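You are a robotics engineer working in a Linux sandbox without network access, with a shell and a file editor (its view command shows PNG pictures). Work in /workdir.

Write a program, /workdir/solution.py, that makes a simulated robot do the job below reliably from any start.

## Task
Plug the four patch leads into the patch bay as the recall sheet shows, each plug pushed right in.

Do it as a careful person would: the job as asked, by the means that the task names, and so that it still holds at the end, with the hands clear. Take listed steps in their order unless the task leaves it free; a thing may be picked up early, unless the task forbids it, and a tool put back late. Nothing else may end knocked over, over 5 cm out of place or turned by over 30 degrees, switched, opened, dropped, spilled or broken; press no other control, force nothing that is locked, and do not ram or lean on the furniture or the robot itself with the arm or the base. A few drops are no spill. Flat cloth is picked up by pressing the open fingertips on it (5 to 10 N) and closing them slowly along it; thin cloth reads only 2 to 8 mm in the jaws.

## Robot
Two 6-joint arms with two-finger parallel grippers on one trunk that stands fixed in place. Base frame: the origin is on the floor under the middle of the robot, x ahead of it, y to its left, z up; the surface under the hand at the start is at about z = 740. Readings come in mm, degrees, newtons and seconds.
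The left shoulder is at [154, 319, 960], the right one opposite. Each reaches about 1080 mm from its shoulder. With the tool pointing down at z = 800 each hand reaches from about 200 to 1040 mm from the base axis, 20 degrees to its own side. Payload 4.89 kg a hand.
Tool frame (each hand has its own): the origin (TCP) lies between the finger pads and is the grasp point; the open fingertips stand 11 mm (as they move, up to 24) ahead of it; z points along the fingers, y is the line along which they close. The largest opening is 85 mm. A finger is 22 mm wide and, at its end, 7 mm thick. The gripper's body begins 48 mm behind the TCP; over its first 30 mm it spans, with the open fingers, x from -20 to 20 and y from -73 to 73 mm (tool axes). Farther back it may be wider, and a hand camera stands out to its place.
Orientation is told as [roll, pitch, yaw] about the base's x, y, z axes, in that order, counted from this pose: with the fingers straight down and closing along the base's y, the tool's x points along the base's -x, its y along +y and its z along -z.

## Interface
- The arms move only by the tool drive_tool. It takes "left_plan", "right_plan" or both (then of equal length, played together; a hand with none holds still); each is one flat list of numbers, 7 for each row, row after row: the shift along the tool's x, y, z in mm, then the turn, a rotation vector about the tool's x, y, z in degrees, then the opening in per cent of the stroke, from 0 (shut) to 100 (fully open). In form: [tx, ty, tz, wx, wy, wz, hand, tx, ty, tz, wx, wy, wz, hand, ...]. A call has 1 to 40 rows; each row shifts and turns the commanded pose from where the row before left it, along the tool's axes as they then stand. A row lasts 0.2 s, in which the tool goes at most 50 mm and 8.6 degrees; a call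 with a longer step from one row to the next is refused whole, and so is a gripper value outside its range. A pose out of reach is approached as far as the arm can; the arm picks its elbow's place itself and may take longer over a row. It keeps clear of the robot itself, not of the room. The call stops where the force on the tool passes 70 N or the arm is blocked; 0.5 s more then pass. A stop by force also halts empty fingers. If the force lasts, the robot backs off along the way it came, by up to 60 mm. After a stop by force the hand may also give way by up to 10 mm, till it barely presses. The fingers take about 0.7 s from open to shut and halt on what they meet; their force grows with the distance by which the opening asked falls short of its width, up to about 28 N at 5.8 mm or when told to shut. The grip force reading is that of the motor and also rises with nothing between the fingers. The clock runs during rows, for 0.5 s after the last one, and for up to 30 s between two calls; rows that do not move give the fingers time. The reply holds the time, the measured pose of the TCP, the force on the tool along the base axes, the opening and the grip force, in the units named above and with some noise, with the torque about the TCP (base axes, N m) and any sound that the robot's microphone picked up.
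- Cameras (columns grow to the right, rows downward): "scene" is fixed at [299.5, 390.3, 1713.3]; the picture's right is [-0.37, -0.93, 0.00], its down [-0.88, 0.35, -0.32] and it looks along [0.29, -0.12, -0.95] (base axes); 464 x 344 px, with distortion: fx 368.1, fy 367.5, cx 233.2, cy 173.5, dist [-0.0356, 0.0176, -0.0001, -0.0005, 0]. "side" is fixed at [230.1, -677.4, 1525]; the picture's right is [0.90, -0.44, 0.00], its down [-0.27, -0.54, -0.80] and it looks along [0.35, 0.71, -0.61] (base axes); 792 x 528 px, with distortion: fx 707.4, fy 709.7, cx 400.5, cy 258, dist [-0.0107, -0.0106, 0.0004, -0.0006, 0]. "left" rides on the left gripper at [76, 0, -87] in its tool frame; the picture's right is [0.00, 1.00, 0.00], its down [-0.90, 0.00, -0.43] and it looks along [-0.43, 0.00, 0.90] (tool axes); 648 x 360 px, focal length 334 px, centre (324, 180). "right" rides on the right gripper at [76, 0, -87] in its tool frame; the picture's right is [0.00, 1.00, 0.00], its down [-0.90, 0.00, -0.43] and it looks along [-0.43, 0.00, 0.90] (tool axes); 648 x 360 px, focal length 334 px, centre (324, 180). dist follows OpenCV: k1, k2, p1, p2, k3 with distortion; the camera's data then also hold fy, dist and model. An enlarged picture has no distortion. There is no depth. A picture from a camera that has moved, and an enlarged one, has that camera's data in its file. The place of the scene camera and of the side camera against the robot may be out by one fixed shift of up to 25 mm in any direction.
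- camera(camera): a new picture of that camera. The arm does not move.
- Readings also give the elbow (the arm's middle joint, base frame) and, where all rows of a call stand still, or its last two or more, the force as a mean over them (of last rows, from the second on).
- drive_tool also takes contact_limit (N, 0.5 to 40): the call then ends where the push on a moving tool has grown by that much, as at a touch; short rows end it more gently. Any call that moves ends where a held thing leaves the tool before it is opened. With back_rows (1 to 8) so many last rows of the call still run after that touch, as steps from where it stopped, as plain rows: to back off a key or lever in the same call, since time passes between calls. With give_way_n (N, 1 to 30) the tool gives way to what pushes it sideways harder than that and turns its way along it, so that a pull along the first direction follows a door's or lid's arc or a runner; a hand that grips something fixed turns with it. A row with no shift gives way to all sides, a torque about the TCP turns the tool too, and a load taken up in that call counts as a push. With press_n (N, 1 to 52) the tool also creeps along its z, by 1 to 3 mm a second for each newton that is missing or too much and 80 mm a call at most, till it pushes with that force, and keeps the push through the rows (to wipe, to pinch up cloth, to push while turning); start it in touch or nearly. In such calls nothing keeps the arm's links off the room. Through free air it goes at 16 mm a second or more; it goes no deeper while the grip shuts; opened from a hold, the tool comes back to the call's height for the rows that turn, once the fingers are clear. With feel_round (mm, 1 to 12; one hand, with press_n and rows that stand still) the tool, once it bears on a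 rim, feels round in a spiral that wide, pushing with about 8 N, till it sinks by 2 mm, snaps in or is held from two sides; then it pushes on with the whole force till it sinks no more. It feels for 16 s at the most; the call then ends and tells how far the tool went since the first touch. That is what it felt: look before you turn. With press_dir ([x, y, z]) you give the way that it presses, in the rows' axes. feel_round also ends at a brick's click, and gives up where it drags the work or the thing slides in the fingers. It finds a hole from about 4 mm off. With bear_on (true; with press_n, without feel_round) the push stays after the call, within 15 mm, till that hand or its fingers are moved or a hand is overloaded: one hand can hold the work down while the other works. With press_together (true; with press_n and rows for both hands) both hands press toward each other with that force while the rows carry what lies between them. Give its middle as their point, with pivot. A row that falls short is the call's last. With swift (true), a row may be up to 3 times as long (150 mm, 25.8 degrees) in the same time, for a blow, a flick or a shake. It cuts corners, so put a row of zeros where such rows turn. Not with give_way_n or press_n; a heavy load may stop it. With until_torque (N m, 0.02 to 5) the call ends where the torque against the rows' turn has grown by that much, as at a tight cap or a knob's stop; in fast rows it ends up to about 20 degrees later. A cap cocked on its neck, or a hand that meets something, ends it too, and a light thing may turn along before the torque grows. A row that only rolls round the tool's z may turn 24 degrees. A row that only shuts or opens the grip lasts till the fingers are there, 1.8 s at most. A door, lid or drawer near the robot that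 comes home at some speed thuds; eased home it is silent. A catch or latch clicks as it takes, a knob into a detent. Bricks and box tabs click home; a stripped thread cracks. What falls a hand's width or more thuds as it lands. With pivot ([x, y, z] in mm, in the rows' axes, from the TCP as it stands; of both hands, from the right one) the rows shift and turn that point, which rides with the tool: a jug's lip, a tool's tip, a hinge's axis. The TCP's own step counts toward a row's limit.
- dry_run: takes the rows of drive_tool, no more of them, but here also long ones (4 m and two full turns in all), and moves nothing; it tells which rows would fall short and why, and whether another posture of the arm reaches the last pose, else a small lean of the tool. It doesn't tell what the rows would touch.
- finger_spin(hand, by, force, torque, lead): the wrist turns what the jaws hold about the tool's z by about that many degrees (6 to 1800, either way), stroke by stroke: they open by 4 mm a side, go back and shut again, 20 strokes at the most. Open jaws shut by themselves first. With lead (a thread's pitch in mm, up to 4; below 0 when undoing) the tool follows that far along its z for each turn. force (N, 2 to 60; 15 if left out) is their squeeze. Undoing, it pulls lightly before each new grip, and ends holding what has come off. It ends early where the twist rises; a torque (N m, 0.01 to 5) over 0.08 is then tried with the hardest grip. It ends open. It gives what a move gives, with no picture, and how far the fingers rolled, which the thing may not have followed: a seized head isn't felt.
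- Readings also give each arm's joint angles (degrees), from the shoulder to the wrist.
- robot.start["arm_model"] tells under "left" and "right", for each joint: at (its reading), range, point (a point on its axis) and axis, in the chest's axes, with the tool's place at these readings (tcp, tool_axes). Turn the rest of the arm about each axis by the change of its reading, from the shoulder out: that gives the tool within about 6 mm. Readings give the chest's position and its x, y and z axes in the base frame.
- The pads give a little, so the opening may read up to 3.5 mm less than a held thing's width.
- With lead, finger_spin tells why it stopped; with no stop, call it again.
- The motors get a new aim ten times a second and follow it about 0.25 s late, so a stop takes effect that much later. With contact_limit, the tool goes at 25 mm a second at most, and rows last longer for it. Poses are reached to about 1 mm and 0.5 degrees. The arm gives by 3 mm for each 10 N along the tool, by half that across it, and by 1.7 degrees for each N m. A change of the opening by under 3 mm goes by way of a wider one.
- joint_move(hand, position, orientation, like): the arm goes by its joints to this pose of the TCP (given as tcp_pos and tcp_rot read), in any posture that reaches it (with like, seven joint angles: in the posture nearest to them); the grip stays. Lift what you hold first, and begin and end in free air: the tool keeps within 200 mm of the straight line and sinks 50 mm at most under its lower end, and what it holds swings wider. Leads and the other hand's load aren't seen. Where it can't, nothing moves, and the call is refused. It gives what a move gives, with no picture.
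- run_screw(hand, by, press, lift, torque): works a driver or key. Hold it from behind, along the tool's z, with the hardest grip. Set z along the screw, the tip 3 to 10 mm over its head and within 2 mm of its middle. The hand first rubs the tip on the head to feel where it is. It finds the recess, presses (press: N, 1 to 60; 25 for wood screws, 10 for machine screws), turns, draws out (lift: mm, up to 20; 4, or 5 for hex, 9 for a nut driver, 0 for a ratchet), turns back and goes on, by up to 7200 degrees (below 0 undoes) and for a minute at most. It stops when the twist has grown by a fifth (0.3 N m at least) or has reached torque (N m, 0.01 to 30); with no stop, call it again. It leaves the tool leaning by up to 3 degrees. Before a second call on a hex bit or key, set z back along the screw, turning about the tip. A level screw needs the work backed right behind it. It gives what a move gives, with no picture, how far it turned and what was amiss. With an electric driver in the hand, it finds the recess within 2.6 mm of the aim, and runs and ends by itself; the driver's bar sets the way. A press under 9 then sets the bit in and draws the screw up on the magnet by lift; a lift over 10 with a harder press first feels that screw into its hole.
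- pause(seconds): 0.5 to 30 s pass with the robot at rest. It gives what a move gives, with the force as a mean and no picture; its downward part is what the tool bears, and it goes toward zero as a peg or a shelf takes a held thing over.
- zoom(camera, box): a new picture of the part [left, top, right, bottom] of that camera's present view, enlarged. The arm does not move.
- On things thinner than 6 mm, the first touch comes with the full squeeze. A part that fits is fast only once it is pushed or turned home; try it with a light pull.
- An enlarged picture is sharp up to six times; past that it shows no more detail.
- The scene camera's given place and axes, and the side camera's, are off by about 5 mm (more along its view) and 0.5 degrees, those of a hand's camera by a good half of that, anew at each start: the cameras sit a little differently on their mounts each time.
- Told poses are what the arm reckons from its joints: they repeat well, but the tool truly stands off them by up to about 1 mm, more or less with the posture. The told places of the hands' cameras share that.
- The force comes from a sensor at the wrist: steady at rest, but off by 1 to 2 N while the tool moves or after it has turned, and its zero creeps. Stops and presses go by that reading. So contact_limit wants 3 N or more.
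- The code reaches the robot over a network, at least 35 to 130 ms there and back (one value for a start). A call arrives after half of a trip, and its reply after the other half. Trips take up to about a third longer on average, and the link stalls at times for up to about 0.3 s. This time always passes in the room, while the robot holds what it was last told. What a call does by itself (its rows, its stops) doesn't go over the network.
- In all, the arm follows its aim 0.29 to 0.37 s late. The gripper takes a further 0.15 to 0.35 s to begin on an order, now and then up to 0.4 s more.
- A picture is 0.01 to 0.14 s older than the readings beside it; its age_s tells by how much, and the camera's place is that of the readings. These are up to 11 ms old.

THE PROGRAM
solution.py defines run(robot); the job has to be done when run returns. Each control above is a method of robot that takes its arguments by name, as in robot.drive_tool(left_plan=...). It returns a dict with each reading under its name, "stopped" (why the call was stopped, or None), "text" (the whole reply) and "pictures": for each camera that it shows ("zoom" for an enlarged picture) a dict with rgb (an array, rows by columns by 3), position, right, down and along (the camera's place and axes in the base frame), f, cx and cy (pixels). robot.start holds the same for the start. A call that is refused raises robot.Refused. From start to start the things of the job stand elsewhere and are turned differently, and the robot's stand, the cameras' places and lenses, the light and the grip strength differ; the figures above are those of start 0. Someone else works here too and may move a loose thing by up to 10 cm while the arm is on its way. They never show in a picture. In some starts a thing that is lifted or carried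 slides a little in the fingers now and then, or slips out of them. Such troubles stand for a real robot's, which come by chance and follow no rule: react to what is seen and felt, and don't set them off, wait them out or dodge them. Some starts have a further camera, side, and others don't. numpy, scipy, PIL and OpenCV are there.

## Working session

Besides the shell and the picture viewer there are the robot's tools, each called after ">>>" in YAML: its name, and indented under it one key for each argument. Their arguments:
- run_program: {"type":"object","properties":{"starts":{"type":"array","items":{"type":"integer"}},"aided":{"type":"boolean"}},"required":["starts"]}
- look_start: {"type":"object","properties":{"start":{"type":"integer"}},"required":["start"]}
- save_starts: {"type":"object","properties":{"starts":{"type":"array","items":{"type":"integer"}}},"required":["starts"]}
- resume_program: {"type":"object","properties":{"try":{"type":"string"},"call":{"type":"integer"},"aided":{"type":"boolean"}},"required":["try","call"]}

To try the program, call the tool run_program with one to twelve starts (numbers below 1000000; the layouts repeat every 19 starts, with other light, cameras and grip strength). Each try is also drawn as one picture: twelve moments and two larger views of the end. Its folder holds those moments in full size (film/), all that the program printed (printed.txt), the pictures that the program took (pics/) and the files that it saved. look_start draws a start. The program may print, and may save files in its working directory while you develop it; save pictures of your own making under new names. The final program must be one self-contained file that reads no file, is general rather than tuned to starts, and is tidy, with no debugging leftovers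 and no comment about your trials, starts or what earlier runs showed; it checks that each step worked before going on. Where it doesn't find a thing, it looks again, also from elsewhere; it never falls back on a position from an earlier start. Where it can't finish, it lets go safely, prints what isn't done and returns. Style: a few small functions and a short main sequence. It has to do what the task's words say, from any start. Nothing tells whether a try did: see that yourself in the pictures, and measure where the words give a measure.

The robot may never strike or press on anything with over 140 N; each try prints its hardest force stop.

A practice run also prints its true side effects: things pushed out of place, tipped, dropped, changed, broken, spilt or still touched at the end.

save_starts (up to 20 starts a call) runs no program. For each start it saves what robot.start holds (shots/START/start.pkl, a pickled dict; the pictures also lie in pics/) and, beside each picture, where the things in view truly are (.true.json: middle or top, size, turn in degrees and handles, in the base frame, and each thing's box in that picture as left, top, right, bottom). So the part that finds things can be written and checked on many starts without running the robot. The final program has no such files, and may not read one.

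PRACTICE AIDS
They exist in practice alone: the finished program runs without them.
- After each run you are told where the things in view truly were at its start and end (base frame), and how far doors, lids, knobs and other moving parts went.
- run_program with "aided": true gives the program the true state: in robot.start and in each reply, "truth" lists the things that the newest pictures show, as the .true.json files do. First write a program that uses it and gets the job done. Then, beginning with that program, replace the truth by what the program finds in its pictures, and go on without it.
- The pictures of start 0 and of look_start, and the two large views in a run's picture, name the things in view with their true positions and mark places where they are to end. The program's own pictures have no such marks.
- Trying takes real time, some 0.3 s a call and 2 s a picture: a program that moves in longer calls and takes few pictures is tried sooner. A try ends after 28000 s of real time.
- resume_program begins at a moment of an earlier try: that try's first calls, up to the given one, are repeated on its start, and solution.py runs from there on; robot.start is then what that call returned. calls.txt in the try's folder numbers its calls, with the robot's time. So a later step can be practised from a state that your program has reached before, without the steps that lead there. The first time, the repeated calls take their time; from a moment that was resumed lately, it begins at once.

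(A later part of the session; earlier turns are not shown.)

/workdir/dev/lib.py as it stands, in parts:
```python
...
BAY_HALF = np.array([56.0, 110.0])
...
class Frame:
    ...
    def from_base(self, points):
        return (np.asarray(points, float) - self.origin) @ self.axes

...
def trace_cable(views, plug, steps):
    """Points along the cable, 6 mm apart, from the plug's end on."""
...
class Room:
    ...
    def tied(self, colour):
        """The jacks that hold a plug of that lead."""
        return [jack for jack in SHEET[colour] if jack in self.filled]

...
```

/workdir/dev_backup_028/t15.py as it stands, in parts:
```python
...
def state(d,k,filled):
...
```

```bash
cd /workdir; cat dev/p4_plan.py; cat dev/x5.py dev/pull.py dev/build.sh dev/final.py
```

```text
# ---------------------------------------------------------------- planning

def triad(first, second):
    third = unit(np.cross(first, second))
    return np.column_stack([first, np.cross(third, first), third])


def tool_for(held, plug, back):
    """The tool's position and axes that bring the held plug to the pose of plug, from the side back."""
    axes = triad(plug.way, back) @ triad(held.way, -UP).T
    return plug.centre - axes @ held.centre, axes


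def hold(colour, slant, depth):
    """A plug in the tool's axes: its pin slants ahead on the camera's side, depth within the fingertips."""
    sin, cos = np.sin(np.radians(slant)), np.cos(np.radians(slant))
    inset = min(11.0, depth / max(2 * abs(sin), 1e-6))
    middle = np.array([(inset - 11) * np.sign(sin * cos), 0, 24 - (depth - inset * abs(sin)) / abs(cos)])
    return Plug(colour, middle + GRIP_BACK * np.array([cos, 0, sin]), [cos, 0, sin])


def slant_of(held):
    return np.degrees(np.arctan2(held.way[2], held.way[0]))


class Room:
    """What is known of the table: the bay, the wall, the leads, and which jacks hold their plugs."""

    def __init__(self, bay):
        self.bay, self.home = bay, bay.origin.copy()
        self.wall, self.kit = bay.origin[1] + 400, bay.origin[1] - 180
        self.views, self.loose, self.clouds = [], [], {}
        self.filled, self.seated, self.doubted = set(), set(), []
        self.tried = {colour: [] for colour in SHEET}
        self.laid, self.missed, self.pushed, self.fished, self.pulled = (Counter() for _ in range(5))

    def plug_in(self, jack, height=0.0):
        colour = next(colour for colour, jacks in SHEET.items() if jack in jacks)
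        return Plug(colour, self.bay.to_base(JACKS[LABELS.index(jack)] + UP * (BODY_LENGTH / 2 + height)), -UP)

    def without(self, jack):
        room = copy(self)
        room.filled = self.filled - {jack}
        return room

    def tied(self, colour):
        """The jacks that hold a plug of that lead."""
        return [jack for jack in SHEET[colour] if jack in self.filled]

    def strays(self):
        """The first jacks of the leads that lie on the panel unplugged, where they would get under other plugs."""
        on_panel = lambda points: (abs(self.bay.from_base(points)) < [40, 90, 8]).all(1).sum() > 25
        return [SHEET[plug.colour][0] for plug in self.loose
                if not self.tied(plug.colour) and on_panel(self.clouds[plug.colour])]

    def lane(self, colour):
        """How far ahead of its jack a plug starts its straight way in."""
        return 100.0 if self.tied(colour) else 200.0

    def clearance(self, positions, axes, opening, held=None):
        """For each tool pose, the room that hand and arm have to everything but the loose leads."""
        hand = hand_spheres(opening)
        if held:
            hand = np.vstack([hand, np.column_stack([held.at([-10, 10, 25, 40]), [8, 8, 4, 4]])])
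        arm, spare = arm_spheres(positions, axes)
        centres = np.concatenate([positions[:, None] + hand[:, :3] @ axes.transpose(0, 2, 1), arm], 1)
        radii = np.concatenate([hand[:, 3], np.full(arm.shape[1], 54.0)])
        x, y, z = np.moveaxis(centres - [0, 0, TABLE_Z], -1, 0)
        floor = z - 26 * (np.arange(len(radii)) >= len(hand))  # the wrist's housings stand out below
        local = self.bay.from_base(centres)
        outside = np.concatenate([abs(local[..., :2]) - BAY_HALF - 2, local[..., 2:] - 0.5], -1)
        gaps = [np.linalg.norm(np.maximum(outside, 0), axis=-1) + np.minimum(outside.max(-1), 0),
                np.where(floor > radii, floor + 20, floor), self.wall - 8 - y, np.maximum(y - self.kit, z - 70),
                0.86 * (self.home[0] + 85 + 0.6 * z - x)]
        for jack in self.filled:
            offset = centres - self.plug_in(jack).centre
            offset[..., 2] = np.maximum(offset[..., 2] - 22, 0)
            gaps.append(np.linalg.norm(offset, axis=-1) - BODY_RADIUS)
        self.why = (np.array(gaps) - radii, spare)  # dbg
        return np.minimum((np.min(gaps, 0) - radii).min(1), spare)

    def crowding(self, positions, axes, opening, plug, colours):
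        """For each tool pose, how deep the hand reaches into those leads, apart from plug itself."""
        points = [np.zeros((1, 3))] + [self.plug_in(jack).at(np.arange(-65, -30, 5.0)) for jack in self.filled]
        for colour in colours:
            plugs = [other.at(np.arange(-15, 46, 5.0)) for other in self.loose if other.colour == colour]
            lead = np.concatenate([self.clouds[colour], *plugs])
            apart = cKDTree(plug.at(np.arange(-60, 46, 3.0))).query(lead)[0] > 14 * (colour == plug.colour)
            points.append(lead[apart])
        between_jaws = [[x, y, 22, 2] for x in (-7, 0, 7) for y in (-9, 9)]
        hand = np.vstack([between_jaws, hand_spheres(opening)])
        centres = positions[:, None] + hand[:, :3] @ axes.transpose(0, 2, 1)
        gaps = cKDTree(np.concatenate(points)).query(centres, distance_upper_bound=60)[0] - hand[:, 3]
        bodies = [other.at([-12, -6, 0, 6, 12]) for other in self.loose
                  if other.colour in colours and np.linalg.norm(other.centre - plug.centre) > 10]
        on_plug = BODY_RADIUS + hand[:, 3] - cKDTree(np.concatenate([points[0], *bodies])).query(centres)[0]
        return (np.clip(3 - gaps, 0, 8) @ np.where(np.arange(len(hand)) < len(between_jaws), 0.4, 0.025)
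                + np.clip(1.5 * on_plug.max(1), 0, 8))

    def repeats(self, positions, axes, colour):
        """For each tool pose, how often one like it has been tried with that lead."""
        return sum((np.linalg.norm(positions - p, axis=1) < 30) & ((axes * a).sum((1, 2)) > 2.8)
                   for p, a in self.tried[colour])


class Grasp:
    """One way to take a plug, or a piece of its cable. A skew grasp turns it straight as the fingers shut."""

    def __init__(self, part, slant, skew, roll, depth):
        level = UP if abs(part.way[2]) < 0.95 else np.array([-1.0, 0, 0])
        self.back = turn(part.way, roll) @ triad(part.way, level)[:, 1]
        way = turn(self.back, skew) @ part.way
        self.held = hold(part.colour, slant, depth)
        straight = Plug(part.colour, part.at(-GRIP_BACK) + GRIP_BACK * way, way)
        self.position, self.axes = tool_for(self.held, straight, self.back)
        self.plug, self.style, self.direct, self.on_cable = part, (slant, skew, roll, depth), False, False
        self.opening = OPENING + 0.45 * abs(skew) + 6 * (depth > 12)
        self.cost = (0.03 * abs(min(abs(slant), abs(180 - slant)) - 48) + 0.005 * abs(roll) + 0.3 * (8.5 - depth)
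                     + (0.03 + 0.1 * abs(part.way[2])) * abs(skew))


def best_insertion(room, held, jack):
    """The side from which the held plug best goes into the jack, and what that costs."""
    if not 28 < slant_of(held) < 80:  # any flatter, the wrist would sag onto the table
        return None, np.inf
    backs = np.array([-turn(UP, room.bay.yaw + azimuth)[:, 0] for azimuth in AZIMUTHS])
    positions, axes = map(np.array, zip(*[tool_for(held, room.plug_in(jack), back) for back in backs]))
    others = [colour for colour in SHEET if colour != held.colour]
    gap, cost = np.inf, 0.012 * abs(AZIMUTHS) + room.repeats(positions + UP * HOVER, axes, held.colour)
    for up, out in [(0, 0), (20, 0), (25, 25), (60, 60)] + [(HOVER, d) for d in (0, 25, 50, room.lane(held.colour))]:
        shifted = positions + UP * up + backs * out
        gap = np.minimum(gap, room.clearance(shifted, axes, OPENING, held if up == HOVER else None))
        cost = cost + 0.2 * room.crowding(shifted, axes, OPENING, held, others)
    cost = np.where(gap > 0, cost + 0.1 * np.maximum(5 - gap, 0), np.inf)
    return backs[cost.argmin()], cost.min()


def free_grasps(room, part, skews, depths):
    """The grasps that hand and arm have room for, with what stands in their way added to their cost."""
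    rolls = (0, 8, -8) + (25, -25, 45, -45, 70, -70, 100, -100, 140, -140, 180) * (int(part.centre[2]) > TABLE_Z + 12)
    grasps = [Grasp(part, *style) for style in product((-30, 0, 22, 35, 45, 55, 155, 180, 210), skews, rolls, depths)]
    grasps = [g for g in grasps if g.axes[2, 2] < -0.5 and abs(tool_rpy(g.axes)[2]) < 172]
    for opening, group in groupby(sorted(grasps, key=lambda g: g.opening), key=lambda g: g.opening):
        group = list(group)
        positions, axes, backs = (np.array([getattr(g, k) for g in group]) for k in ("position", "axes", "back"))
        gaps = np.min([room.clearance(positions + backs * d, axes, opening) for d in (0, 30, APPROACH)], 0)
        costs = 2 * room.repeats(positions, axes, part.colour) + 0.1 * np.maximum(5 - gaps, 0)
        for distance, share in ((0, 1.0), (20, 0.3), (50, 0.3)):
            costs += share * room.crowding(positions + backs * distance, axes, opening, part, SHEET)
        unskewed = map(np.array, zip(*[tool_for(g.held, part, g.back) for g in group]))
        costs += 2 * room.crowding(*unskewed, 2 * BODY_RADIUS, part, [part.colour]) ** 2
        for grasp, gap, cost in zip(group, gaps, costs):
            if gap > 0:
                grasp.cost += cost
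                yield grasp


def cable_grasps(room, plug):
    """Grasps on the cable, by which to draw out a plug that the fingers can't get at."""
    path = trace_cable(room.views, plug, 26)
    for k in range(3, 13 if room.tied(plug.colour) else 26, 3):
        piece = Plug(plug.colour, np.maximum(path[k], UP * (TABLE_Z + 3)), path[k - 2] - path[k + 2])
        for grasp in free_grasps(room, piece, (0,), (14.0, 7.0, 2.5)):
            grasp.held = Plug(plug.colour, (plug.centre - grasp.position) @ grasp.axes, plug.way @ grasp.axes)
            grasp.plug, grasp.on_cable, grasp.cost = plug, True, grasp.cost + 8 + 0.1 * k + 8 * room.fished[plug.colour]
            yield grasp


def bend(room, grasp):
    """1 where the loose lead curls to the left of the plug's pin, seen from the hand; -1 to the right; else 0."""
    others = [plug.centre - grasp.plug.centre for plug in room.loose if plug.colour == grasp.plug.colour]
    return np.sign(np.cross(grasp.plug.way, sum(others)) @ grasp.back) if len(others) == 2 else 0


def kinks(room, grasp):
    """Whether the lead would curl away from its second jack, if this plug went into the first."""
    first, second = (JACKS[LABELS.index(jack)] for jack in SHEET[grasp.plug.colour])
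    return (second - first)[1] * bend(room, grasp) > 0


def best_grasp(room, plug, jack, side=None):
    """The cheapest grasp, or None; one that doesn't lead into the jack costs a stop on the table.

    A plug that is to go in anew is taken from the left or right, to twist its lead; best from the side where that runs.
    """
    inserting = {s: best_insertion(room, hold(plug.colour, s, 6.3), jack)[1] for s in (35, 45, 55)}
    grasps = list(free_grasps(room, plug, (0, 15, -15, 30, -30), (11.0, 8.5, 6.3, 4.0)))
    hemmed_in = side is None and all(grasp.cost > 3 for grasp in grasps)
    for grasp in grasps:
        onward = inserting.get(grasp.style[0], np.inf) if grasp.style[3] > 5 else np.inf
        may_swing_flat = (grasp.style[0] < 40) * (0.7 + 2 * room.laid[plug.colour])
        direct = 0.5 * min(onward, 5) + 11 * kinks(room, grasp) + may_swing_flat if onward < np.inf else np.inf
        with_stop = 5 + 2 * kinks(room, grasp) + 3 * (len(room.tied(plug.colour)) + room.laid[plug.colour])
        grasp.direct, grasp.cost = direct < with_stop, grasp.cost + min(direct, with_stop)
        grasp.cost += 0 if side is None else 2 * (1 - side @ grasp.back) - 8 * min(grasp.back[0] + 0.4, 0)
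    if hemmed_in and all(grasp.cost > 8 for grasp in grasps):
        grasps += cable_grasps(room, plug)
    return min(grasps, key=lambda grasp: grasp.cost, default=None)


def pulling_grasp(room, jack):
    """A grasp to pull out a plug that won't go home and to lay it down, or None."""
    grasps = free_grasps(room.without(jack), room.plug_in(jack, 4), (0,), (8.5, 6.3))
    return min(grasps, key=lambda grasp: grasp.cost, default=None)


def dangles(held):
    """Whether the lead is held so far from its plug that both its ends hang down."""
    return np.linalg.norm(held.centre) > 90


def free_spot(room, held, curl):
    """Where to put the held plug: propped before the bay if its lead is tied, else flat, curling toward the bay."""
    if room.tied(held.colour):
        spots = [Plug(held.colour, room.bay.to_base([x, y, z - BAY_HEIGHT]), room.bay.axes @ [-4, 0, dip])
                 for x, z, dip in ((-115, 28, -3), (-135, 9, 0)) for y in range(-40, 41, 20)]
    else:
        spots = [Plug(held.colour, [*room.home[:2] + [x, 25 - curl * y], TABLE_Z + BODY_RADIUS], [0, -curl, 0])
                 for x, y in product((-165,) if dangles(held) else (-205, -185), (75, 100, 125))]
    others = [room.clouds[colour] for colour in SHEET if colour != held.colour]
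    others.append(room.bay.grid(np.arange(-56, 57, 8), np.arange(-110, 111, 10)).reshape(-1, 3))
    others = cKDTree(np.concatenate(others)[:, :2])

    def cost(spot):
        poses = tool_for(held, spot, UP), tool_for(hold(held.colour, 45, 6.3), spot, UP)
        positions, axes = map(np.array, zip(*poses))
        cramped = max(-room.clearance(positions + UP * 3, axes, 40).min(), 0)
        free = others.query(spot.at([0, 30] if room.tied(held.colour) else [-240, -120, 0, 30])[:, :2])[0]
        return cramped + 0.05 * np.maximum(100 - free, 0).sum() + np.linalg.norm(spot.centre - room.home) / 150

    return min(spots, key=cost)


def settled(room, plug):
    """A plug that lies almost flat on the table does lie flat; on a tied lead it may well be raised a little."""
    if abs(plug.at([-15, 15])[:, 2] - TABLE_Z - BODY_RADIUS).max() < (2.5 if room.tied(plug.colour) else 4.5):
        return Plug(plug.colour, [*plug.centre[:2], TABLE_Z + BODY_RADIUS], plug.way * [1, 1, 0], plug.quality)
    return plug


def lead_jobs(room, colour, jack):
    """The ways to go on with a lead, each a cost, a jack and a grasp.

    Where its second plug can't be taken well, one way is to pull the first and put it in anew.
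    """
    grasps = [best_grasp(room, settled(room, plug), jack) for plug in room.loose if plug.colour == colour]
    jobs = [(grasp.cost + 16 * (1 - grasp.plug.quality), jack, grasp) for grasp in grasps if grasp]
    for first in room.tied(colour) if all(job[0] > 16 for job in jobs) and room.missed[colour] != 1 else []:
        plug = room.plug_in(first)
        cable = room.clouds[colour] - plug.centre
        side = cable[np.linalg.norm(cable, axis=1) < 70].sum(0) * [1, 1, 0]
        grasp = best_grasp(room.without(first), plug, first, side / max(np.linalg.norm(side), 1))
        jobs += [(grasp.cost + 8 + 4 * room.pulled[colour], first, grasp)] if grasp else []
    for c, j, g in jobs: dbg("  option", g.plug, j, g.style, g.direct, g.on_cable, round(c, 2))
    return jobs


def next_job(room):
    """The jack to fill next and the grasp for it. A front jack waits for all before it, as its plug bars the way."""
    queue = [jack for jack in dict.fromkeys(room.strays() + ORDER) if jack not in room.filled]
    best = (np.inf, None, None)
    for rank, jack in enumerate(queue):
        if 14 * rank < best[0] and (rank == 0 or jack in LABELS[:5]):
            for cost, *job in lead_jobs(room, room.plug_in(jack).colour, jack):
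                best = min(best, (14 * rank + cost, *job), key=lambda entry: entry[0])
    return best[1:]
# experiment: blue, then only the freeing of red
s=open('lib.py').read()
s=s.replace('ORDER = ["KEYS", "CH 1", "AMP", "BASS", "CH 3", "MIC", "COMP", "ECHO"]','ORDER = ["KEYS", "CH 1", "MIC", "AMP", "BASS", "CH 3", "COMP", "ECHO"]')
s=s.replace('''            if hand.reply["time"] > 2400: return  # dbg
''','''            if hand.reply["time"] > 520 or DBG.get("freed"): print(room.bay.origin - room.home, room.bay.yaw); return
            if "CH 1" in room.filled and not DBG.get("chosen"):
                DBG["chosen"] = 1
                reds = sorted([p for p in room.loose if p.colour == "red"], key=lambda p: room.bay.from_base(p.centre)[1])
                k = int(hand.robot.start["pictures"]["scene"]["position"][0] * 10) % 2
                if len(reds) == 2: room.loose.remove(reds[k]); dbg("JOB leg", "left" if k == 0 else "right")
''')
s=s.replace('''            hoist(hand, room, grasp.plug)
''','''            hoist(hand, room, grasp.plug)
            if grasp.plug.colour == "red": DBG["freed"] = 1; grasp.direct = False
''')
s=s.replace('if 14 * rank < best[0] and','if rank == 0 and')
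s=s.replace('hand.move(foot + UP * height, [0, 0, hand.rpy[2]], step','''upright = int(hand.robot.start["pictures"]["scene"]["position"][1] * 10) % 3 == 0; dbg("JOB leg upright", upright)
    hand.move(foot + UP * height, [0, 0, hand.rpy[2]] if upright else hand.rpy, step''')
s=s.replace('> 520 or','> 420 or')
open('../solution.py','w').write(s)
import sys,re
for d in sys.argv[1:]:
    L=open(d+'/log.txt').read().split('\n'); print('==',d); on=False; row=[]; red=False
    for l in L:
        if l.startswith('JOB'): red='red' in l or 'leg' in l
        if not red: continue
        m=re.match(r'   \. (\S+) l \[(.*?)\] \[.*?\] F \[(.*?)\] w (\S+)',l)
        if m and on:
            p=[float(x) for x in m[2].split()]; f=[float(x) for x in m[3].split()]
            row.append(f"{p[2]-740:.0f}:{sum(x*x for x in f)**.5:.0f}"+('!' if 'thud' in l else ''))
        elif l.startswith(('JOB','CAUGHT','TROUBLE','lay down','BAY')):
            if row: print('     ',' '.join(row)); row=[]
            print('  ',re.sub(' +',' ',l)[:100]); on=l.startswith(('CAUGHT','TROUBLE held'))
cd /workdir/dev; cat p0_head.py p1_bay.py p2_arm.py p3_see.py p4_plan.py p5_act.py dbg.py > lib.py; cp lib.py ../solution.py
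# builds the final program (no debugging lines) as final_solution.py
import re
src=''.join(open(f).read() for f in 'p0_head.py p1_bay.py p2_arm.py p3_see.py p4_plan.py p5_act.py'.split())
out=[l for l in src.split('\n') if not (l.rstrip().endswith('# dbg') or re.match(r'\s*(for c, j, g in jobs: )?dbg(_\w+)?\(',l))]
s=re.sub(r'\n{4,}','\n\n\n','\n'.join(out)).rstrip('\n')+'\n'
assert 'dbg' not in s
compile(s,'final','exec'); open('final_solution.py','w').write(s)
print(len(s.split('\n')),'lines;',len(re.findall(r'^\s*def ',s,re.M)),'defs')
for i,l in enumerate(s.split('\n')):
    if len(l)>120: print(i+1,len(l),l.strip()[:80])
```

```bash
cd /workdir; cat dev/t35.py; cat dev/t39.py; grep -n "def trace_cable" -A32 dev/p3_see.py; cat dev/dbg.py | head -80; ls runs | tail -32
```

```text
from t15 import *
import lib
lib.dbg=lambda *a: print(*a) if 'option' in str(a[0]) else None
for a in sys.argv[1:]:
    d,k=a.split(':'); room=state(d,int(k),None); t0=time.time()
    for c in SHEET: room.fished[c]=2
    jack,g=next_job(room); print(a,'->',jack,g and (g.position,tool_rpy(g.axes),g.style,g.back),round(time.time()-t0,1))
# follow_bay offline over all surveys of a run
from surv import *
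import lib,sys
d=sys.argv[1]
R,bay,white,S=surveys('../runs/'+d); L=[l for l in open('../runs/'+d+'/log.txt') if l.startswith('SURVEY')]
room=Room(bay); msgs=[]
lib.dbg=lambda *a: msgs.append(a)
for k,ns in enumerate(S):
    room.views=[mkview(R[n-1],white) for n in ns]
    T=[t for n in ns for t in R[n-1]['truth'] if t['name'].endswith('plug')]
    room.filled={j for j in ORDER if "'"+j+"'" in L[k] or (k and "'"+j+"'" in L[k-1] )}; room.seated=set(room.filled); msgs.clear(); before=set(room.filled)
    follow_bay(room)
    there={j for j in ORDER if any(t['name'].startswith(room.plug_in(j).colour) and np.linalg.norm(room.plug_in(j).at(9.5)-t['centre'])<8 for t in T)}
    for m in msgs:
        if m[0]!='bay': print(d,k,*m, 'truly there' if m[0]=='TROUBLE out' and m[1] in there else '')
    if room.filled-there: print(d,k,'kept though not there',room.filled-there,[m[-1] for m in msgs if m[0]=='bay'])
215:def trace_cable(views, plug, steps):
216-    """Points along the cable, 6 mm apart, from the plug's end on."""
217-    images = [cv2.GaussianBlur(np.where(v.clear, v.masks[plug.colour], 0.4), (0, 0), 1.0) for v in views]
218-    bends = 0.2 * np.array(list(product((-1, 0, 1), repeat=3)))
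219-    paths, scores = plug.at([-22.0, -28.0])[None], np.zeros(1)
220-    for _ in range(steps):
221-        ahead = paths[:, -1:] + 6 * unit(unit(paths[:, -1:] - paths[:, -2:-1]) + bends)
222-        gains = sum(view.sample(image, ahead) for view, image in zip(views, images)) - 9 * (ahead[..., 2] < TABLE_Z)
223-        total, ahead = (scores[:, None] + gains - (bends ** 2).sum(1)).ravel(), ahead.reshape(-1, 3)
224-        order = np.argsort(-total)
225-        best = order[np.sort(np.unique(np.round(ahead[order] / 1.5), axis=0, return_index=True)[1])[:150]]
226-        paths, scores = np.concatenate([paths[best // len(bends)], ahead[best, None]], 1), total[best]
227-    return paths[0]
228-
229-
230-def colour_share(views, plug):
231-    """How much of the plug's colour shows along its body."""
232-    return np.mean([view.sample(view.masks[plug.colour], plug.at([[-8.0, 0.0, 8.0]])) for view in views])
233-
234-
235-def standing_height(views, home):
236-    """How far a plug in its jack stands above home; None where it doesn't show."""
237-    raised = lambda height: Plug(home.colour, home.at(-height), home.way)
238-    patches = [Patch(view, raised(8)) for view in views]
239-    height = min(np.arange(-4, 26, 0.5), key=lambda h: sum((p.misfit(raised(h)) ** 2).sum() for p in patches))
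240-    dbg("standing", home.colour, height, round(plug_quality(patches, raised(height)), 2))
241-    return height if plug_quality(patches, raised(height)) > 0.6 else None
242-
243-
244-def held_pose(view, position, axes, held):
245-    """The held plug's pose in the tool's axes, from a view of its side. It may have slid or swung between the pads."""
246-    posed = lambda x: Plug(held.colour, held.centre + [x[0], 0, x[1]], turn([0, 1, 0], 3 * x[2]) @ held.way)
247-    placed = lambda plug: Plug(plug.colour, position + axes @ plug.centre, axes @ plug.way)


import pickle
np.set_printoptions(precision=1, suppress=True, linewidth=220)
DBG = dict(truth=[], n=0)
def dbg(*a):
    with open('log.txt', 'a') as f: print(*a, file=f)
def dbg_log(a, options):
    r = a.reply
    extra = [l for l in r['text'].split('\n') if not l.startswith(('left', 'right', 'chest', 'time', 'stops so far'))]
    dbg('   .', r['time'], a.side[0], a.position, a.rpy, 'F', a.force, 'w', a.width, r[a.side + '_gripper_force'], [k for k in options], (r['stopped'] or '')[:200], [e[:300] for e in extra if not e.startswith('stopped')] or '')
def dbg_picture(a, r):
    DBG['truth'] = r.get('truth', []); DBG['n'] += 1
    DBG.setdefault('recent', []).append(DBG['truth'])
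    pic = list(r['pictures'].values())[0]
    with open('data.pkl', 'ab') as f:
        pickle.dump(dict(n=DBG['n'], truth=DBG['truth'], position=a.position, rpy=a.rpy, width=a.width, mount=a.mount, pic={k: v for k, v in pic.items() if k != 'rgb'}), f)
    dbg('   picture', DBG['n'])
def dbg_true(tr):
    out = []
    for col in SHEET:
        L = [t for t in tr if t['name'] == col + ' patch lead']
        for t in tr:
            if t['name'] == col + ' plug' and L:
                c = np.array(t['centre']); ends = [e for e in L[0]['corners'] if abs(np.linalg.norm(c - e) - 34) < 2.5]
                if ends:
                    e = min(ends, key=lambda e: abs(np.degrees(np.arccos(unit(np.array(e) - c)[2])) - t['tilt']) / 3 + abs(np.linalg.norm(c - e) - 34))
                    out.append(Plug(col, c - 9.5 * unit(c - e), c - e))
    return out
def dbg_plugs(hand, room):
    out = []
    for tr in DBG['recent'][-4:][::-1]:
        out += [p for p in dbg_true(tr) if all(np.linalg.norm(p.centre - q.centre) > 6 for q in out)]
    return [p for p in out if all(np.linalg.norm(p.centre - room.plug_in(j).centre) > 10 for j in room.seated)]
def dbg_near(hand, plug):
    P = [p for p in dbg_true(DBG['truth']) if p.colour == plug.colour and np.linalg.norm(p.centre - plug.centre) < 30]
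    return min(P, key=lambda p: np.linalg.norm(p.centre - plug.centre)) if P else plug
def dbg_held(hand, before, seen):
    p = dbg_near(hand, Plug(seen.colour, hand.position + hand.axes @ seen.centre, hand.axes @ seen.way, -1))
    t = Plug(p.colour, (p.centre - hand.position) @ hand.axes, p.way @ hand.axes, p.quality)
    ang = lambda p: np.degrees(np.arctan2(p.way[2], p.way[0])); tw = np.cross([0, 1, 0], seen.way)
    d, e = seen.at(44.5) - before.at(44.5), t.at(44.5) - seen.at(44.5)
    dbg("watch", DBG['n'], before, hand.position, hand.rpy, hand.width)
    dbg("SLIP" if np.linalg.norm(d) > 5 else "held", DBG['n'], f"az {hand.rpy[2]:.0f} pitch {ang(seen) - ang(before):.1f} tip {d @ tw:.1f} {d @ seen.way:.1f} q{seen.quality:.2f}", f"| err {ang(t) - ang(seen):.1f} {e @ tw:.1f} {e @ seen.way:.1f} y {e[1]:.1f}" if t.quality > 0 else "")
def dbg_survey(hand, room):
    T = []
    for tr in DBG['recent'][-4:][::-1]:
        T += [(t['name'][0], np.array(t['centre'])) for t in tr if t['name'].endswith(' plug') and all(np.linalg.norm(np.array(t['centre']) - q) > 4 for _, q in T)]
    err = lambda p: min([np.linalg.norm(p.at(9.5) - q) for c, q in T if c == p.colour[0]] + [99])
    dbg("SURVEY wall", round(room.wall), "kit", round(room.kit), sorted(room.seated), sorted(room.filled - room.seated), ' '.join(f"{p.colour[0]}{p.quality * 100:.0f}" + (f"(e{err(p):.0f})" if T and err(p) > 6 else '') for p in room.loose), 'missing', 8 - len(room.filled) - len(room.loose))
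    dbg("   loose", room.loose)
def dbg_route(room, route, routes, gap):
    g, spare = room.why; k = np.unravel_index(g.argmin(), g.shape)
    dbg("travel", [i for i, r in enumerate(routes) if r is route][0], round(gap, 1), *(["TIGHT", "spare", round(spare.min()), spare.argmin(), (['bay', 'table', 'wall', 'kit', 'sheet'] + ['plug'] * 8)[k[0]], round(g.min()), 'row', k[1], 'of', g.shape[1], 'sphere', k[2] - g.shape[2]] if gap < -3 else []))
029_start102
029_start109
029_start44
029_start60
029_start61
029_start62
029_start65
029_start67
029_start72
029_start82
029_start83
029_start92
030_start9505
030_start9524
030_start9543
030_start9562
030_start9581
030_start9600
030_start9619
030_start9638
030_start9657
030_start9676
031_start9695
031_start9714
031_start9733
031_start9752
031_start9771
031_start9790
031_start9809
031_start9828
031_start9847
031_start9866
```

```bash
cd /workdir; cat dev/t15.py | head -40; cat dev/surv.py; for r in 029_start62 028_start24 028_start43; do echo == $r; grep -E "option.*red|^JOB|CAUGHT" runs/$r/log.txt | sed 's/  */ /g' | cut -c1-140 | head -24; done
```

```text
from surv import *
import time,lib,sys
lib.dbg=lambda *a: print(*a)
def state(d,k,filled):
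    R,bay,white,S=surveys('../runs/'+d); ns=S[k]
    L=[l for l in open('../runs/'+d+'/log.txt') if l.startswith('SURVEY')][k]
    room=Room(bay); room.white=white; room.wall=int(L.split()[2]); room.kit=int(L.split()[4]); room.views=[mkview(R[n-1],white) for n in ns]
    if filled is None: filled=[j for j in ORDER if "'"+j+"'" in L]
    room.filled=set(filled); room.seated=set(filled)
    t0=time.time(); follow_bay(room); room.clouds,spots=find_clouds(room.views,room.home)
    room.loose=[plug for colour in SHEET for plug in find_plugs(room.views, colour, spots[colour], [room.plug_in(jack) for jack in room.tied(colour)], room.doubted)]
    print(filled,room.loose,round(time.time()-t0,1)); return room
if __name__=='__main__':
  for a in sys.argv[1:]:
    d,k,*last=a.split(':'); room=state(d,int(k),None); room.last=last[0] if last else None; t0=time.time()
    jack,g=next_job(room); print('->',jack,g and (g.position,tool_rpy(g.axes),g.style),round(time.time()-t0,1))
import re
from lib import *
from rd import *
def surveys(d):
    """(views, bay, truths) for each survey of a run"""
    R=records(d); L=open(d+'/log.txt').read().split('\n')
    cal=[l for l in L if l.startswith('calib')][-1]
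    v=[float(x) for x in re.findall(r'-?\d+\.\d*',cal.split(']')[0])]
    bay=Frame(v[:3],v[3]); out=[]; ns=[]
    first=None
    for l in L:
        if l.startswith('   picture'): ns.append(int(l.split()[1]))
        if l.startswith('calib'): first=ns[-4]
        if l.startswith('SURVEY'): out.append(ns[-4:])
    white=label_white(View(pic(R[first-1]),R[-1]['mount']),bay)
    return R,bay,white,out
def mkview(r,white):
    v=View(pic(r),r['mount']); v.masks=colour_masks(v.rgb,white); v.clear=clear_of_fingers(v,r['position'],tool_axes(r['rpy']),r['width']); return v
def truths(rs):
    out=[]; cen=[]
    for r in rs[::-1]:
        out+=[p for p in dbg_true(r['truth']) if all(np.linalg.norm(p.centre-q.centre)>6 for q in out)]
    for r in rs[::-1]:
        for t in r['truth']:
            if t['name'].endswith(' plug'):
                c=np.array(t['centre'])
                if all(np.linalg.norm(c-p.at(8.5))>5 for p in out): out.append(Plug(t['name'].split()[0],c+[0,0,8.5*(t['tilt']<10 or t['tilt']>170)],-UP,-1))
    return out
== 029_start62
JOB KEYS <blue [590.2 209.6 747. ] [-10. -99. 0.] q0.95> (45, -15, 0, 6.3) True False 1.3
CAUGHT [ 0.8 1.8 -1.6]
JOB CH 1 <blue [665. 120. 770.2] [-76. 17. -63.] q0.99> (45, 0, -8, 8.5) True False 0.6
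JOB AMP <green [569.7 35.3 747. ] [ 37. -93. 0.] q1.00> (45, 0, 0, 6.3) True False 0.8
JOB BASS <yellow [712.1 455.9 747. ] [-90. -44. -0.] q0.95> (-30, 0, -8, 4.0) False False 7.0
JOB BASS <yellow [579.3 166.4 747. ] [ 48. -88. 0.] q0.99> (55, 0, 0, 6.3) True False 1.1
JOB CH 3 <yellow [668.4 214.8 764.1] [-36. 80. -48.] q0.92> (45, 0, -45, 8.5) True False 3.1
 option <red [560.7 283. 747. ] [-93. 38. -0.] q0.96> MIC (35, 0, 0, 6.3) False False 8.83
 option <red [594.3 348.2 747. ] [-81. 58. -0.] q0.96> MIC (45, 15, 0, 6.3) True False 3.15
JOB MIC <red [594.3 348.2 747. ] [-81. 58. -0.] q0.96> (45, 15, 0, 6.3) True False 2.5
CAUGHT [ 2.2 -0.3 -1.2]
 option <red [536.8 173.5 747. ] [99. 15. -0.] q0.97> MIC (-30, 0, 0, 6.3) False False 11.75
 option <red [607.1 104.4 747. ] [99. 15. -0.] q0.96> MIC (45, 0, 0, 6.3) True False 3.19
JOB MIC <red [607.1 104.4 747. ] [99. 15. -0.] q0.96> (45, 0, 0, 6.3) True False 2.5
 option <red [560.5 122.4 747. ] [-58. -82. 0.] q0.98> MIC (45, 0, 0, 6.3) True False 14.22
 option <red [607.7 334.8 747. ] [100. 0. 0.] q0.98> MIC (45, -15, 0, 6.3) True False 14.49
JOB MIC <red [560.5 122.4 747. ] [-58. -82. 0.] q0.98> (45, 0, 0, 6.3) True False 13.8
 option <red [556.2 257.6 747. ] [48. 88. -0.] q1.00> MIC (45, 0, 0, 6.3) True False 13.81
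 option <red [590.5 35.6 747. ] [-88. -47. -0.] q0.99> MIC (45, 30, 0, 6.3) True False 17.29
JOB MIC <red [556.2 257.6 747. ] [48. 88. -0.] q1.00> (45, 0, 0, 6.3) True False 13.8
 option <red [556.8 262.1 747. ] [38. 93. -0.] q0.97> MIC (45, 30, 0, 6.3) True False 15.56
 option <red [610.9 53.6 747. ] [-83. -56. 0.] q0.95> MIC (35, 0, 8, 4.0) False False 21.98
JOB MIC <red [556.8 262.1 747. ] [38. 93. -0.] q0.97> (45, 30, 0, 6.3) True False 15.2
 option <red [556.2 260.7 747. ] [39. 92. -0.] q0.99> MIC (55, -30, 0, 6.3) True False 15.71
== 028_start24
== 028_start43
JOB KEYS <blue [589.8 209.8 747. ] [-10. -99. 0.] q0.98> (45, -15, 0, 6.3) True False 1.5
JOB CH 1 <blue [683.5 254. 754.4] [ 12. -99. 9.] q1.00> (45, 0, 8, 14.0) False True 7.6
JOB CH 1 <blue [598.8 263.5 749.1] [-96. -25. -14.] q0.99> (45, 0, 0, 8.5) True False 0.5
JOB AMP <green [569.1 36. 747. ] [ 37. -93. 0.] q1.00> (45, 0, 0, 6.3) True False 0.8
JOB BASS <yellow [711.1 455.7 747. ] [-90. -43. -0.] q0.90> (-30, 0, -8, 4.0) False False 7.1
JOB BASS <yellow [572.5 155.7 747. ] [ 41. -91. 0.] q0.98> (55, 0, 0, 6.3) True False 1.2
JOB CH 3 <yellow [666.3 286.3 765. ] [-46. 74. -50.] q0.92> (45, 0, -25, 11.0) True False 0.2
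 option <red [592.1 346.2 747. ] [-83. 56. -0.] q0.99> MIC (35, 0, 0, 14.0) False True 8.03
 option <red [621.5 343.7 747. ] [-34. 94. -0.] q0.94> MIC (35, 30, 0, 6.3) True False 8.89
JOB MIC <red [592.1 346.2 747. ] [-83. 56. -0.] q0.99> (35, 0, 0, 14.0) False True 7.9
CAUGHT [ 3.6 -3.9 -5.6]
 option <red [667.2 260.6 747. ] [54. 84. 0.] q0.99> MIC (45, 0, 0, 14.0) False True 15.58
 option <red [580.3 262.8 757.3] [ 35. 88. -33.] q0.97> MIC (45, 0, -8, 11.0) True False 8.93
JOB MIC <red [580.3 262.8 757.3] [ 35. 88. -33.] q0.97> (45, 0, -8, 11.0) True False 8.5
 option <red [647.3 257.3 768.4] [-76. -28. -58.] q0.99> COMP (45, 0, 8, 11.0) True False -0.39
JOB COMP <red [647.3 257.3 768.4] [-76. -28. -58.] q0.99> (45, 0, 8, 11.0) True False -0.5
JOB ECHO <green [661.9 123.4 770.2] [-74. -22. -63.] q1.00> (45, 0, 8, 8.5) True False 1.0grep: runs/028_start24/log.txt: No such file or directory
```

```bash
cd /workdir/dev; sh build.sh; cat > t40.py <<'E'
from t15 import *
import lib,io,contextlib
lib.dbg=lambda *a: None
d=sys.argv[1]
L=[l for l in open('../runs/'+d+'/log.txt') if l.startswith('SURVEY')]
for k in [int(x) for x in sys.argv[2].split(',')]:
    if k>=len(L): continue
    with contextlib.redirect_stdout(io.StringIO()): room=state(d,k,None)
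    out=[]
    for p in room.loose:
        if room.tied(p.colour): continue
        path=room.bay.from_base(trace_cable(room.views,p,26))
        gaps=(abs(path[:,:2])-BAY_HALF).max(1)
        i=np.maximum(gaps,8).argmin()
        if gaps[i]<15: out.append(f"{p.colour[0]} at {room.bay.from_base(p.centre)[:2].round()} entry {path[i].round()} i{i} min {gaps.min():.0f}")
    print(d,k,' | '.join(out))
E
(for r in 029_start62 028_start43 030_start9505 030_start9524 030_start9543 030_start9562 031_start9695 031_start9714; do echo $r 0,2; done; for r in $(ls ../runs | grep 029_ | grep -v start62); do echo $r 0,2,4; done) | xargs -P 8 -L1 python t40.py 2>&1 | sort
```

```text
028_start43 0 r at [-186.  109.] entry [-61.  59. -49.] i19 min -42 | r at [-168.  149.] entry [-62. 115. -49.] i15 min -26
028_start43 2 
029_start102 0 
029_start102 2 
029_start102 4 
029_start109 0 b at [-103.   66.] entry [-69. 106. -31.] i6 min 13 | b at [-134.  103.] entry [-67. 112. -28.] i12 min 11
029_start109 2 
029_start109 4 
029_start44 0 
029_start44 2 
029_start44 4 
029_start60 0 
029_start60 2 
029_start60 4 
029_start61 0 r at [-159.  127.] entry [-48. 118. -47.] i15 min 8
029_start61 2 r at [-159.  127.] entry [-42. 118. -47.] i16 min 8
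029_start61 4 r at [-159.  127.] entry [-48. 118. -47.] i15 min 8
029_start62 0 r at [-186.  109.] entry [-61.  59. -49.] i19 min -42 | r at [-167.  149.] entry [-62. 115. -50.] i15 min -21
029_start62 2 r at [-184.  115.] entry [-61.  58. -49.] i19 min -43 | r at [-145.  191.] entry [-58. 117. -24.] i18 min 7
029_start65 0 
029_start65 2 
029_start65 4 
029_start67 0 b at [-141.  -82.] entry [-60.  66. -50.] i26 min -2 | b at [ -96. -100.] entry [-64. -26. -46.] i10 min 3
029_start67 2 
029_start67 4 
029_start72 0 r at [-123.  125.] entry [-61. 114. -44.] i7 min 3
029_start72 2 r at [-123.  125.] entry [-60. 114. -44.] i7 min 2
029_start72 4 r at [-123.  125.] entry [-60. 113. -45.] i7 min 3
029_start82 0 
029_start82 2 
029_start82 4 
029_start83 0 
029_start83 2 
029_start83 4 
029_start92 0 r at [-185.  153.] entry [-62. 115. -50.] i18 min 3
029_start92 2 
029_start92 4 r at [-185.  154.] entry [-62. 115. -49.] i18 min 2
030_start9505 0 r at [-187.  109.] entry [-62.  58. -49.] i19 min -41 | r at [-169.  149.] entry [-63. 115. -50.] i15 min -15
030_start9505 2 r at [-170.  137.] entry [-62.  59. -49.] i19 min -41 | r at [-157.  175.] entry [-64. 117. -44.] i15 min 3
030_start9524 0 r at [-187.  109.] entry [-62.  58. -49.] i19 min -41 | r at [-169.  149.] entry [-63. 114. -50.] i15 min -18
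030_start9524 2 r at [-187.  112.] entry [-63.  59. -49.] i19 min -40 | r at [-160.  171.] entry [-61. 115. -38.] i16 min 3
030_start9543 0 r at [-186.  109.] entry [-61.  59. -50.] i19 min -42 | r at [-168.  149.] entry [-64. 113. -29.] i17 min 8
030_start9543 2 r at [-180.  123.] entry [-62.  58. -51.] i19 min -40 | r at [-159.  172.] entry [-63. 117. -43.] i15 min 2
030_start9562 0 r at [-186.  108.] entry [-61.  57. -50.] i19 min -43 | r at [-168.  148.] entry [-62. 114. -51.] i15 min -12
030_start9562 2 r at [-159.  171.] entry [-63. 116. -46.] i15 min 3 | r at [-185.  113.] entry [-62.  58. -50.] i19 min -41
031_start9695 0 r at [-187.  109.] entry [-62.  58. -50.] i19 min -41 | r at [-169.  149.] entry [-63. 115. -50.] i15 min -15
031_start9695 2 r at [-151.  185.] entry [-60. 116. -42.] i16 min 3 | r at [-187.  110.] entry [-63.  58. -50.] i19 min -41
031_start9714 0 r at [-186.  110.] entry [-61.  59. -50.] i19 min -42 | r at [-167.  150.] entry [-61. 115. -50.] i15 min -15
031_start9714 2 r at [-167.  140.] entry [-62.  59. -50.] i19 min -42 | r at [-158.  172.] entry [-62. 117. -46.] i15 min 1
```

```bash
cd /workdir; for d in runs/031_* runs/030_*; do if grep -q "JOB leg right" $d/log.txt; then python dev/pull.py $d | cut -c1-330; fi; done
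```

```text
== runs/031_start9752
   JOB leg right
   JOB MIC <red [568.1 294.5 747. ] [-87. 49. 0.] q0.96> (45, -15, 0, 6.3) True False 2.6
   CAUGHT [ 5.6 -2.4 -4.6] enters at 58.04758374894225
   JOB leg upright False
   TROUBLE held fast [-0.1 0.6 72. ] 11.745637488020817
      142:1
   JOB leg upright False
   TROUBLE held fast [ 0.1 -0.2 72.3] 9.817331613019904
      161:0
   TROUBLE the lead is caught or was lost
   BAY MOVED [743.7 167.8 790.5] -3.0176289677358588 -> [737.4 160.9 790. ] 4.373722153791196
   JOB MIC <red [647.6 132.8 747. ] [ 29. -96. -0.] q0.90> (45, 30, 0, 6.3) True False 2.9
   CAUGHT [ 0.8 1.3 -3. ] enters at 85.81719095066394
   JOB leg upright False
   lay down at <red [558.7 117.8 747. ] [ 0. -100. 0.] q1.00>
   BAY MOVED [737.4 160.9 790. ] 4.373722153791196 -> [742.9 166.3 790. ] -1.4157075092136908
== runs/031_start9790
   JOB leg right
   JOB MIC <red [562.6 289.3 747. ] [-90. 44. -0.] q0.98> (45, -30, 0, 6.3) True False 2.8
   CAUGHT [ 5.7 -2.1 -3.9] enters at 58.33897796011616
   JOB leg upright True
   TROUBLE the lead is caught or was lost
   BAY MOVED [742.3 167.3 790. ] -2.9655016237251735 -> [739.5 165.5 790. ] -0.982200127237735
   JOB MIC <red [650.5 326.7 760.1] [-91. -15. -39.] q0.90> (45, 0, 8, 11.0) False False 7.5
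   CAUGHT [-0.1 -2.9 -2.5] enters at 114.80108924802815
   JOB leg upright True
   TROUBLE held fast [ 0.4 0.1 72.3] 11.06480908104609
      174:1
   JOB leg upright True
   lay down at <red [557.3 317.3 747. ] [ 0. 100. 0.] q1.00>
   BAY MOVED [739.5 165.5 790. ] -0.982200127237735 -> [745.3 165.9 790. ] -1.277536931433623
== runs/031_start9809
   JOB leg right
   JOB MIC <red [563.7 291.4 747. ] [-89. 45. -0.] q0.97> (45, -15, 0, 6.3) True False 2.5
   CAUGHT [ 5.5 -2.1 -4.1] enters at 58.451124993712575
   JOB leg upright False
   TROUBLE the lead is caught or was lost
   JOB MIC <red [701.9 390. 756.7] [ 2. 95. -31.] q0.98> (45, 0, -25, 11.0) True False -0.5
   CAUGHT [-0.3 -3.2 -2.5] enters at 67.25753845219963
   JOB leg upright False
   lay down at <red [557.7 119. 747. ] [ 0. -100. 0.] q1.00>
   BAY MOVED [742.7 169. 790.7] -2.9477530616052 -> [752.1 172.9 790. ] -8.443832026408998
== runs/031_start9847
   JOB leg right
   JOB MIC <red [558.8 277.9 747. ] [-95. 32. -0.] q0.98> (45, -15, 0, 6.3) True False 1.5
   CAUGHT [ 6.4 -1.4 -4.8] enters at 58.561122922223525
   JOB leg upright False
   TROUBLE held fast [-0.7 -0.3 73. ] 9.565563234854496
      140:0
   JOB leg upright False
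   lay down at <red [557.4 117.4 747. ] [ 0. -100. 0.] q1.00>
== runs/030_start9505
   JOB leg right
   JOB MIC <red [580. 314.6 747. ] [-75. 67. -0.] q1.00> (35, 0, 0, 6.3) True False 5.0
   CAUGHT [ 5.8 -3.2 -5.7] enters at 58.730088139625074
      132:8 143:10 156:9 161:11 175:3 187:5 197:11 209:12 222:11
   TROUBLE held fast [-0.9 0.2 35.7] 11.28583182578936
      171:1 176:5 186:8 197:9 211:9
   TROUBLE held fast [ 1.1 0.7 35.3] 9.20326029187483
      163:1
   TROUBLE the lead is caught or was lost
   BAY MOVED [742.6 169. 791.1] -2.9345451398169673 -> [756.4 174.5 790. ] -11.223565323129531
   JOB MIC <red [673.5 396.9 747. ] [-71. 71. -0.] q0.95> (35, 0, 0, 6.3) True False 4.3
   CAUGHT [ 1.4 -3.7 -2. ] enters at 116.62968862083525
      107:4 112:5 122:8 136:6 150:3 160:4 171:8 182:12 196:12
   TROUBLE held fast [ 0.6 -0.4 36.2] 12.25316285699329
      150:1 148:8 158:9 169:11 184:11
   TROUBLE held fast [ 0.3 -1. 36.4] 11.271645842555557
      134:1
   TROUBLE the lead is caught or was lost
   BAY MOVED [756.4 174.5 790. ] -11.223565323129531 -> [735.6 163.7 790. ] 2.8669598414951034
   JOB COMP <red [711.8 199.5 809.5] [ -0. -0. -100.] q1.00> (45, 0, 45, 8.5) False False 1.3
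   CAUGHT [-2.6 4. -5.2] enters at 36.999999999999986
      111:9 120:10 132:11 144:11 156:11
   TROUBLE held fast [-13.4 -12. 45.1] 10.572133181151287
      102:1 117:8 128:9 140:11 150:13 162:14
   TROUBLE held fast [ 0.3 0.3 45. ] 13.632314550361578
      108:1
   TROUBLE the lead is caught or was lost
   BAY MOVED [735.6 163.7 790. ] 2.8669598414951034 -> [732.6 160.9 790. ] 4.23887127639095
== runs/030_start9543
   JOB leg right
   JOB MIC <red [570. 300.2 747. ] [-84. 54. -0.] q0.97> (45, -15, 0, 6.3) True False 2.4
   CAUGHT [ 6.3 -3.4 -4.9] enters at 58.79553924575446
      122:1 133:7 144:9 156:10 168:10 184:2 195:3 206:5 217:10 229:10 241:9 253:10
   TROUBLE held fast [-1. -0.9 46.3] 9.824459272652108
      194:1 196:0 209:1 221:1 232:2 243:7 253:10 266:10 281:10
   TROUBLE held fast [-0.2 0.2 49.2] 9.589056262218927
      216:0
   TROUBLE the lead is caught or was lost
   BAY MOVED [743.5 168. 790.7] -2.880939539722211 -> [755.6 172.1 790. ] -9.64534671307778
   JOB MIC <red [824.3 311.7 747. ] [79. 61. -0.] q0.96> (45, 0, 0, 14.0) False True 7.9
   TROUBLE the plug didn't come up with the fingers
   JOB MIC <red [824.6 311.9 747. ] [79. 61. -0.] q0.96> (45, 0, 25, 14.0) False True 16.1
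   TROUBLE the plug didn't come up with the fingers
== runs/030_start9600
   JOB leg right
   JOB MIC <red [566.9 298.2 747. ] [-85. 52. -0.] q0.98> (45, -15, 0, 6.3) True False 2.9
   CAUGHT [ 6.7 -3.5 -4.3] enters at 58.67425432184953
      119:1 134:5 147:2 159:2 171:3 181:6 192:9 204:9 216:11
   TROUBLE held fast [ 0.6 0.7 45.8] 10.517128885774863
      158:1 166:2 178:1 190:4 200:6 211:9 223:10 236:9
   TROUBLE held fast [ 0.5 0.4 35.1] 8.86904729945669
      188:1
   TROUBLE the lead is caught or was lost
   BAY MOVED [742.8 168.5 790.1] -2.9545981025147308 -> [752.4 172.1 790. ] -9.633100362897528
   JOB MIC <red [691.1 378.4 747. ] [-74. 67. 0.] q0.95> (35, 0, 0, 6.3) True False 3.2
   CAUGHT [ 0.4 -2.8 -2.8] enters at 78.2032763614406
      116:1! 128:1 140:1 152:1 164:1 176:1 188:1 200:0 212:0 224:0 235:1 248:1 260:0 272:1 284:1 296:1 308:0 320:0 332:1 344:1 357:1 368:1 380:1 393:1 405:0
   TROUBLE the lead is caught or was lost
   JOB MIC <red [675. 373.5 754.6] [-60. 75. -27.] q0.99> (45, 30, -25, 11.0) True False 1.5
   CAUGHT [ 3.4 -6.1 -3.2] enters at 117.82675317946105
      98:4 108:7 122:1 134:2 145:3 155:10 168:9 179:9 192:8
   TROUBLE held fast [ 0.7 0.6 47.2] 7.92464510246358
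      132:1 138:2 150:2 161:6 172:7 188:1 200:1 211:0 224:1 236:1 247:0 260:1 271:1 284:1 296:1 308:0 319:1 332:0 343:1 356:1 368:1 380:0 392:1 404:0
   TROUBLE the lead is caught or was lost
   BAY MOVED [752.4 172.1 790. ] -9.633100362897528 -> [747.4 170.6 790. ] -5.716838197449711
   JOB MIC <red [674.3 161.5 752.4] [-54. -82. -21.] q0.98> (35, 0, 45, 2.5) False True 13.5
   CAUGHT [-1.1 1.5 -3.2] enters at 2.7356250956766734
      86:11 100:11 110:12 122:11
   TROUBLE held fast [ 15.7 -35.6 35.8] 11.47736903649961
      77:10 107:8 118:6 129:6 143:8
   TROUBLE held fast [ 2.4 -1.4 35.9] 8.472307831990053
      94:2
   TROUBLE the lead is caught or was lost
   BAY MOVED [747.4 170.6 790. ] -5.716838197449711 -> [757.9 155.5 790. ] -4.621142359217962
== runs/030_start9619
   JOB leg right
   JOB MIC <red [568.4 298.6 747. ] [-85. 53. -0.] q0.98> (45, -15, 0, 6.3) True False 2.9
   CAUGHT [ 6.1 -2.8 -4.8] enters at 58.82033484079054
      119:2 135:6 145:8 160:2 171:3 184:3 194:8 206:9 220:4 231:10 246:1 258:4 271:1 279:0 292:1 304:1 315:0 328:1 340:0 352:1 364:0 376:0 388:1 399:1 412:1
   lay down at <red [558.2 117.9 747. ] [ 0. -100. 0.] q1.00>
== runs/030_start9676
   JOB leg right
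   JOB MIC <red [563.3 288.4 747. ] [-90. 43. -0.] q0.98> (45, -15, 0, 6.3) True False 2.3
   CAUGHT [ 6. -2.1 -5.1] enters at 57.84854345052921
      120:2 130:6 144:1 156:1 168:2 179:3 193:1 205:0 216:1 228:1 240:1 252:1 264:0 276:1 288:1 300:0 312:1 324:1 336:1 348:1 360:1 372:0 385:1 396:0 408:0
   TROUBLE the lead is caught or was lost
   JOB MIC <red [603.2 356.4 747. ] [-82. 57. -0.] q0.96> (35, 0, 0, 6.3) True False 4.0
   CAUGHT [ 3.3 -3.6 -4. ] enters at 65.47590281417388
      152:4 159:7 169:8 180:11 194:12
   TROUBLE held fast [-1.2 -1.5 35.1] 11.624543001770006
      146:1 153:2 164:1 176:5 186:7 198:9 213:12
   TROUBLE held fast [ 0.2 -0.6 37.1] 11.655899793666725
      161:1
   TROUBLE the lead is caught or was lost
   JOB MIC <red [568.7 238.1 749.8] [-69. -70. -15.] q0.99> (45, 0, 0, 8.5) True False 0.1
   CAUGHT [ 6. -1.1 -5.8] enters at 63.91312586876331
      108:3 116:6 128:5 142:2 153:2 164:4 174:11 186:11 202:8
   TROUBLE held fast [ 0.5 0.4 37.8] 7.696752561957543
      148:1 157:1 169:2 181:2 191:6 202:8 217:9
   TROUBLE held fast [ 1.1 -0.5 35.9] 9.216289925995166
      167:0
   TROUBLE the lead is caught or was lost
   JOB MIC <red [768.8 317.4 750.1] [ 62. 77. -16.] q0.84> (155, 30, -8, 11.0) False False 7.7
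   CAUGHT [-2.6 -1.1 -2.1] enters at 116.90042502547746
      116:1 127:1 139:2 150:3 163:5 176:4 187:2 198:6 211:6 224:5 235:6 248:4 262:1 271:1 283:1 295:1 308:1 319:0 331:1 344:1 356:1 367:1 379:1 392:1 403:1
   lay down at <red [558.3 118.4 747. ] [ 0. -100. 0.] q1.00>
   BAY MOVED [743.3 168.4 791.2] -2.898406776789959 -> [759.1 171.9 790. ] -11.297521963055777
```

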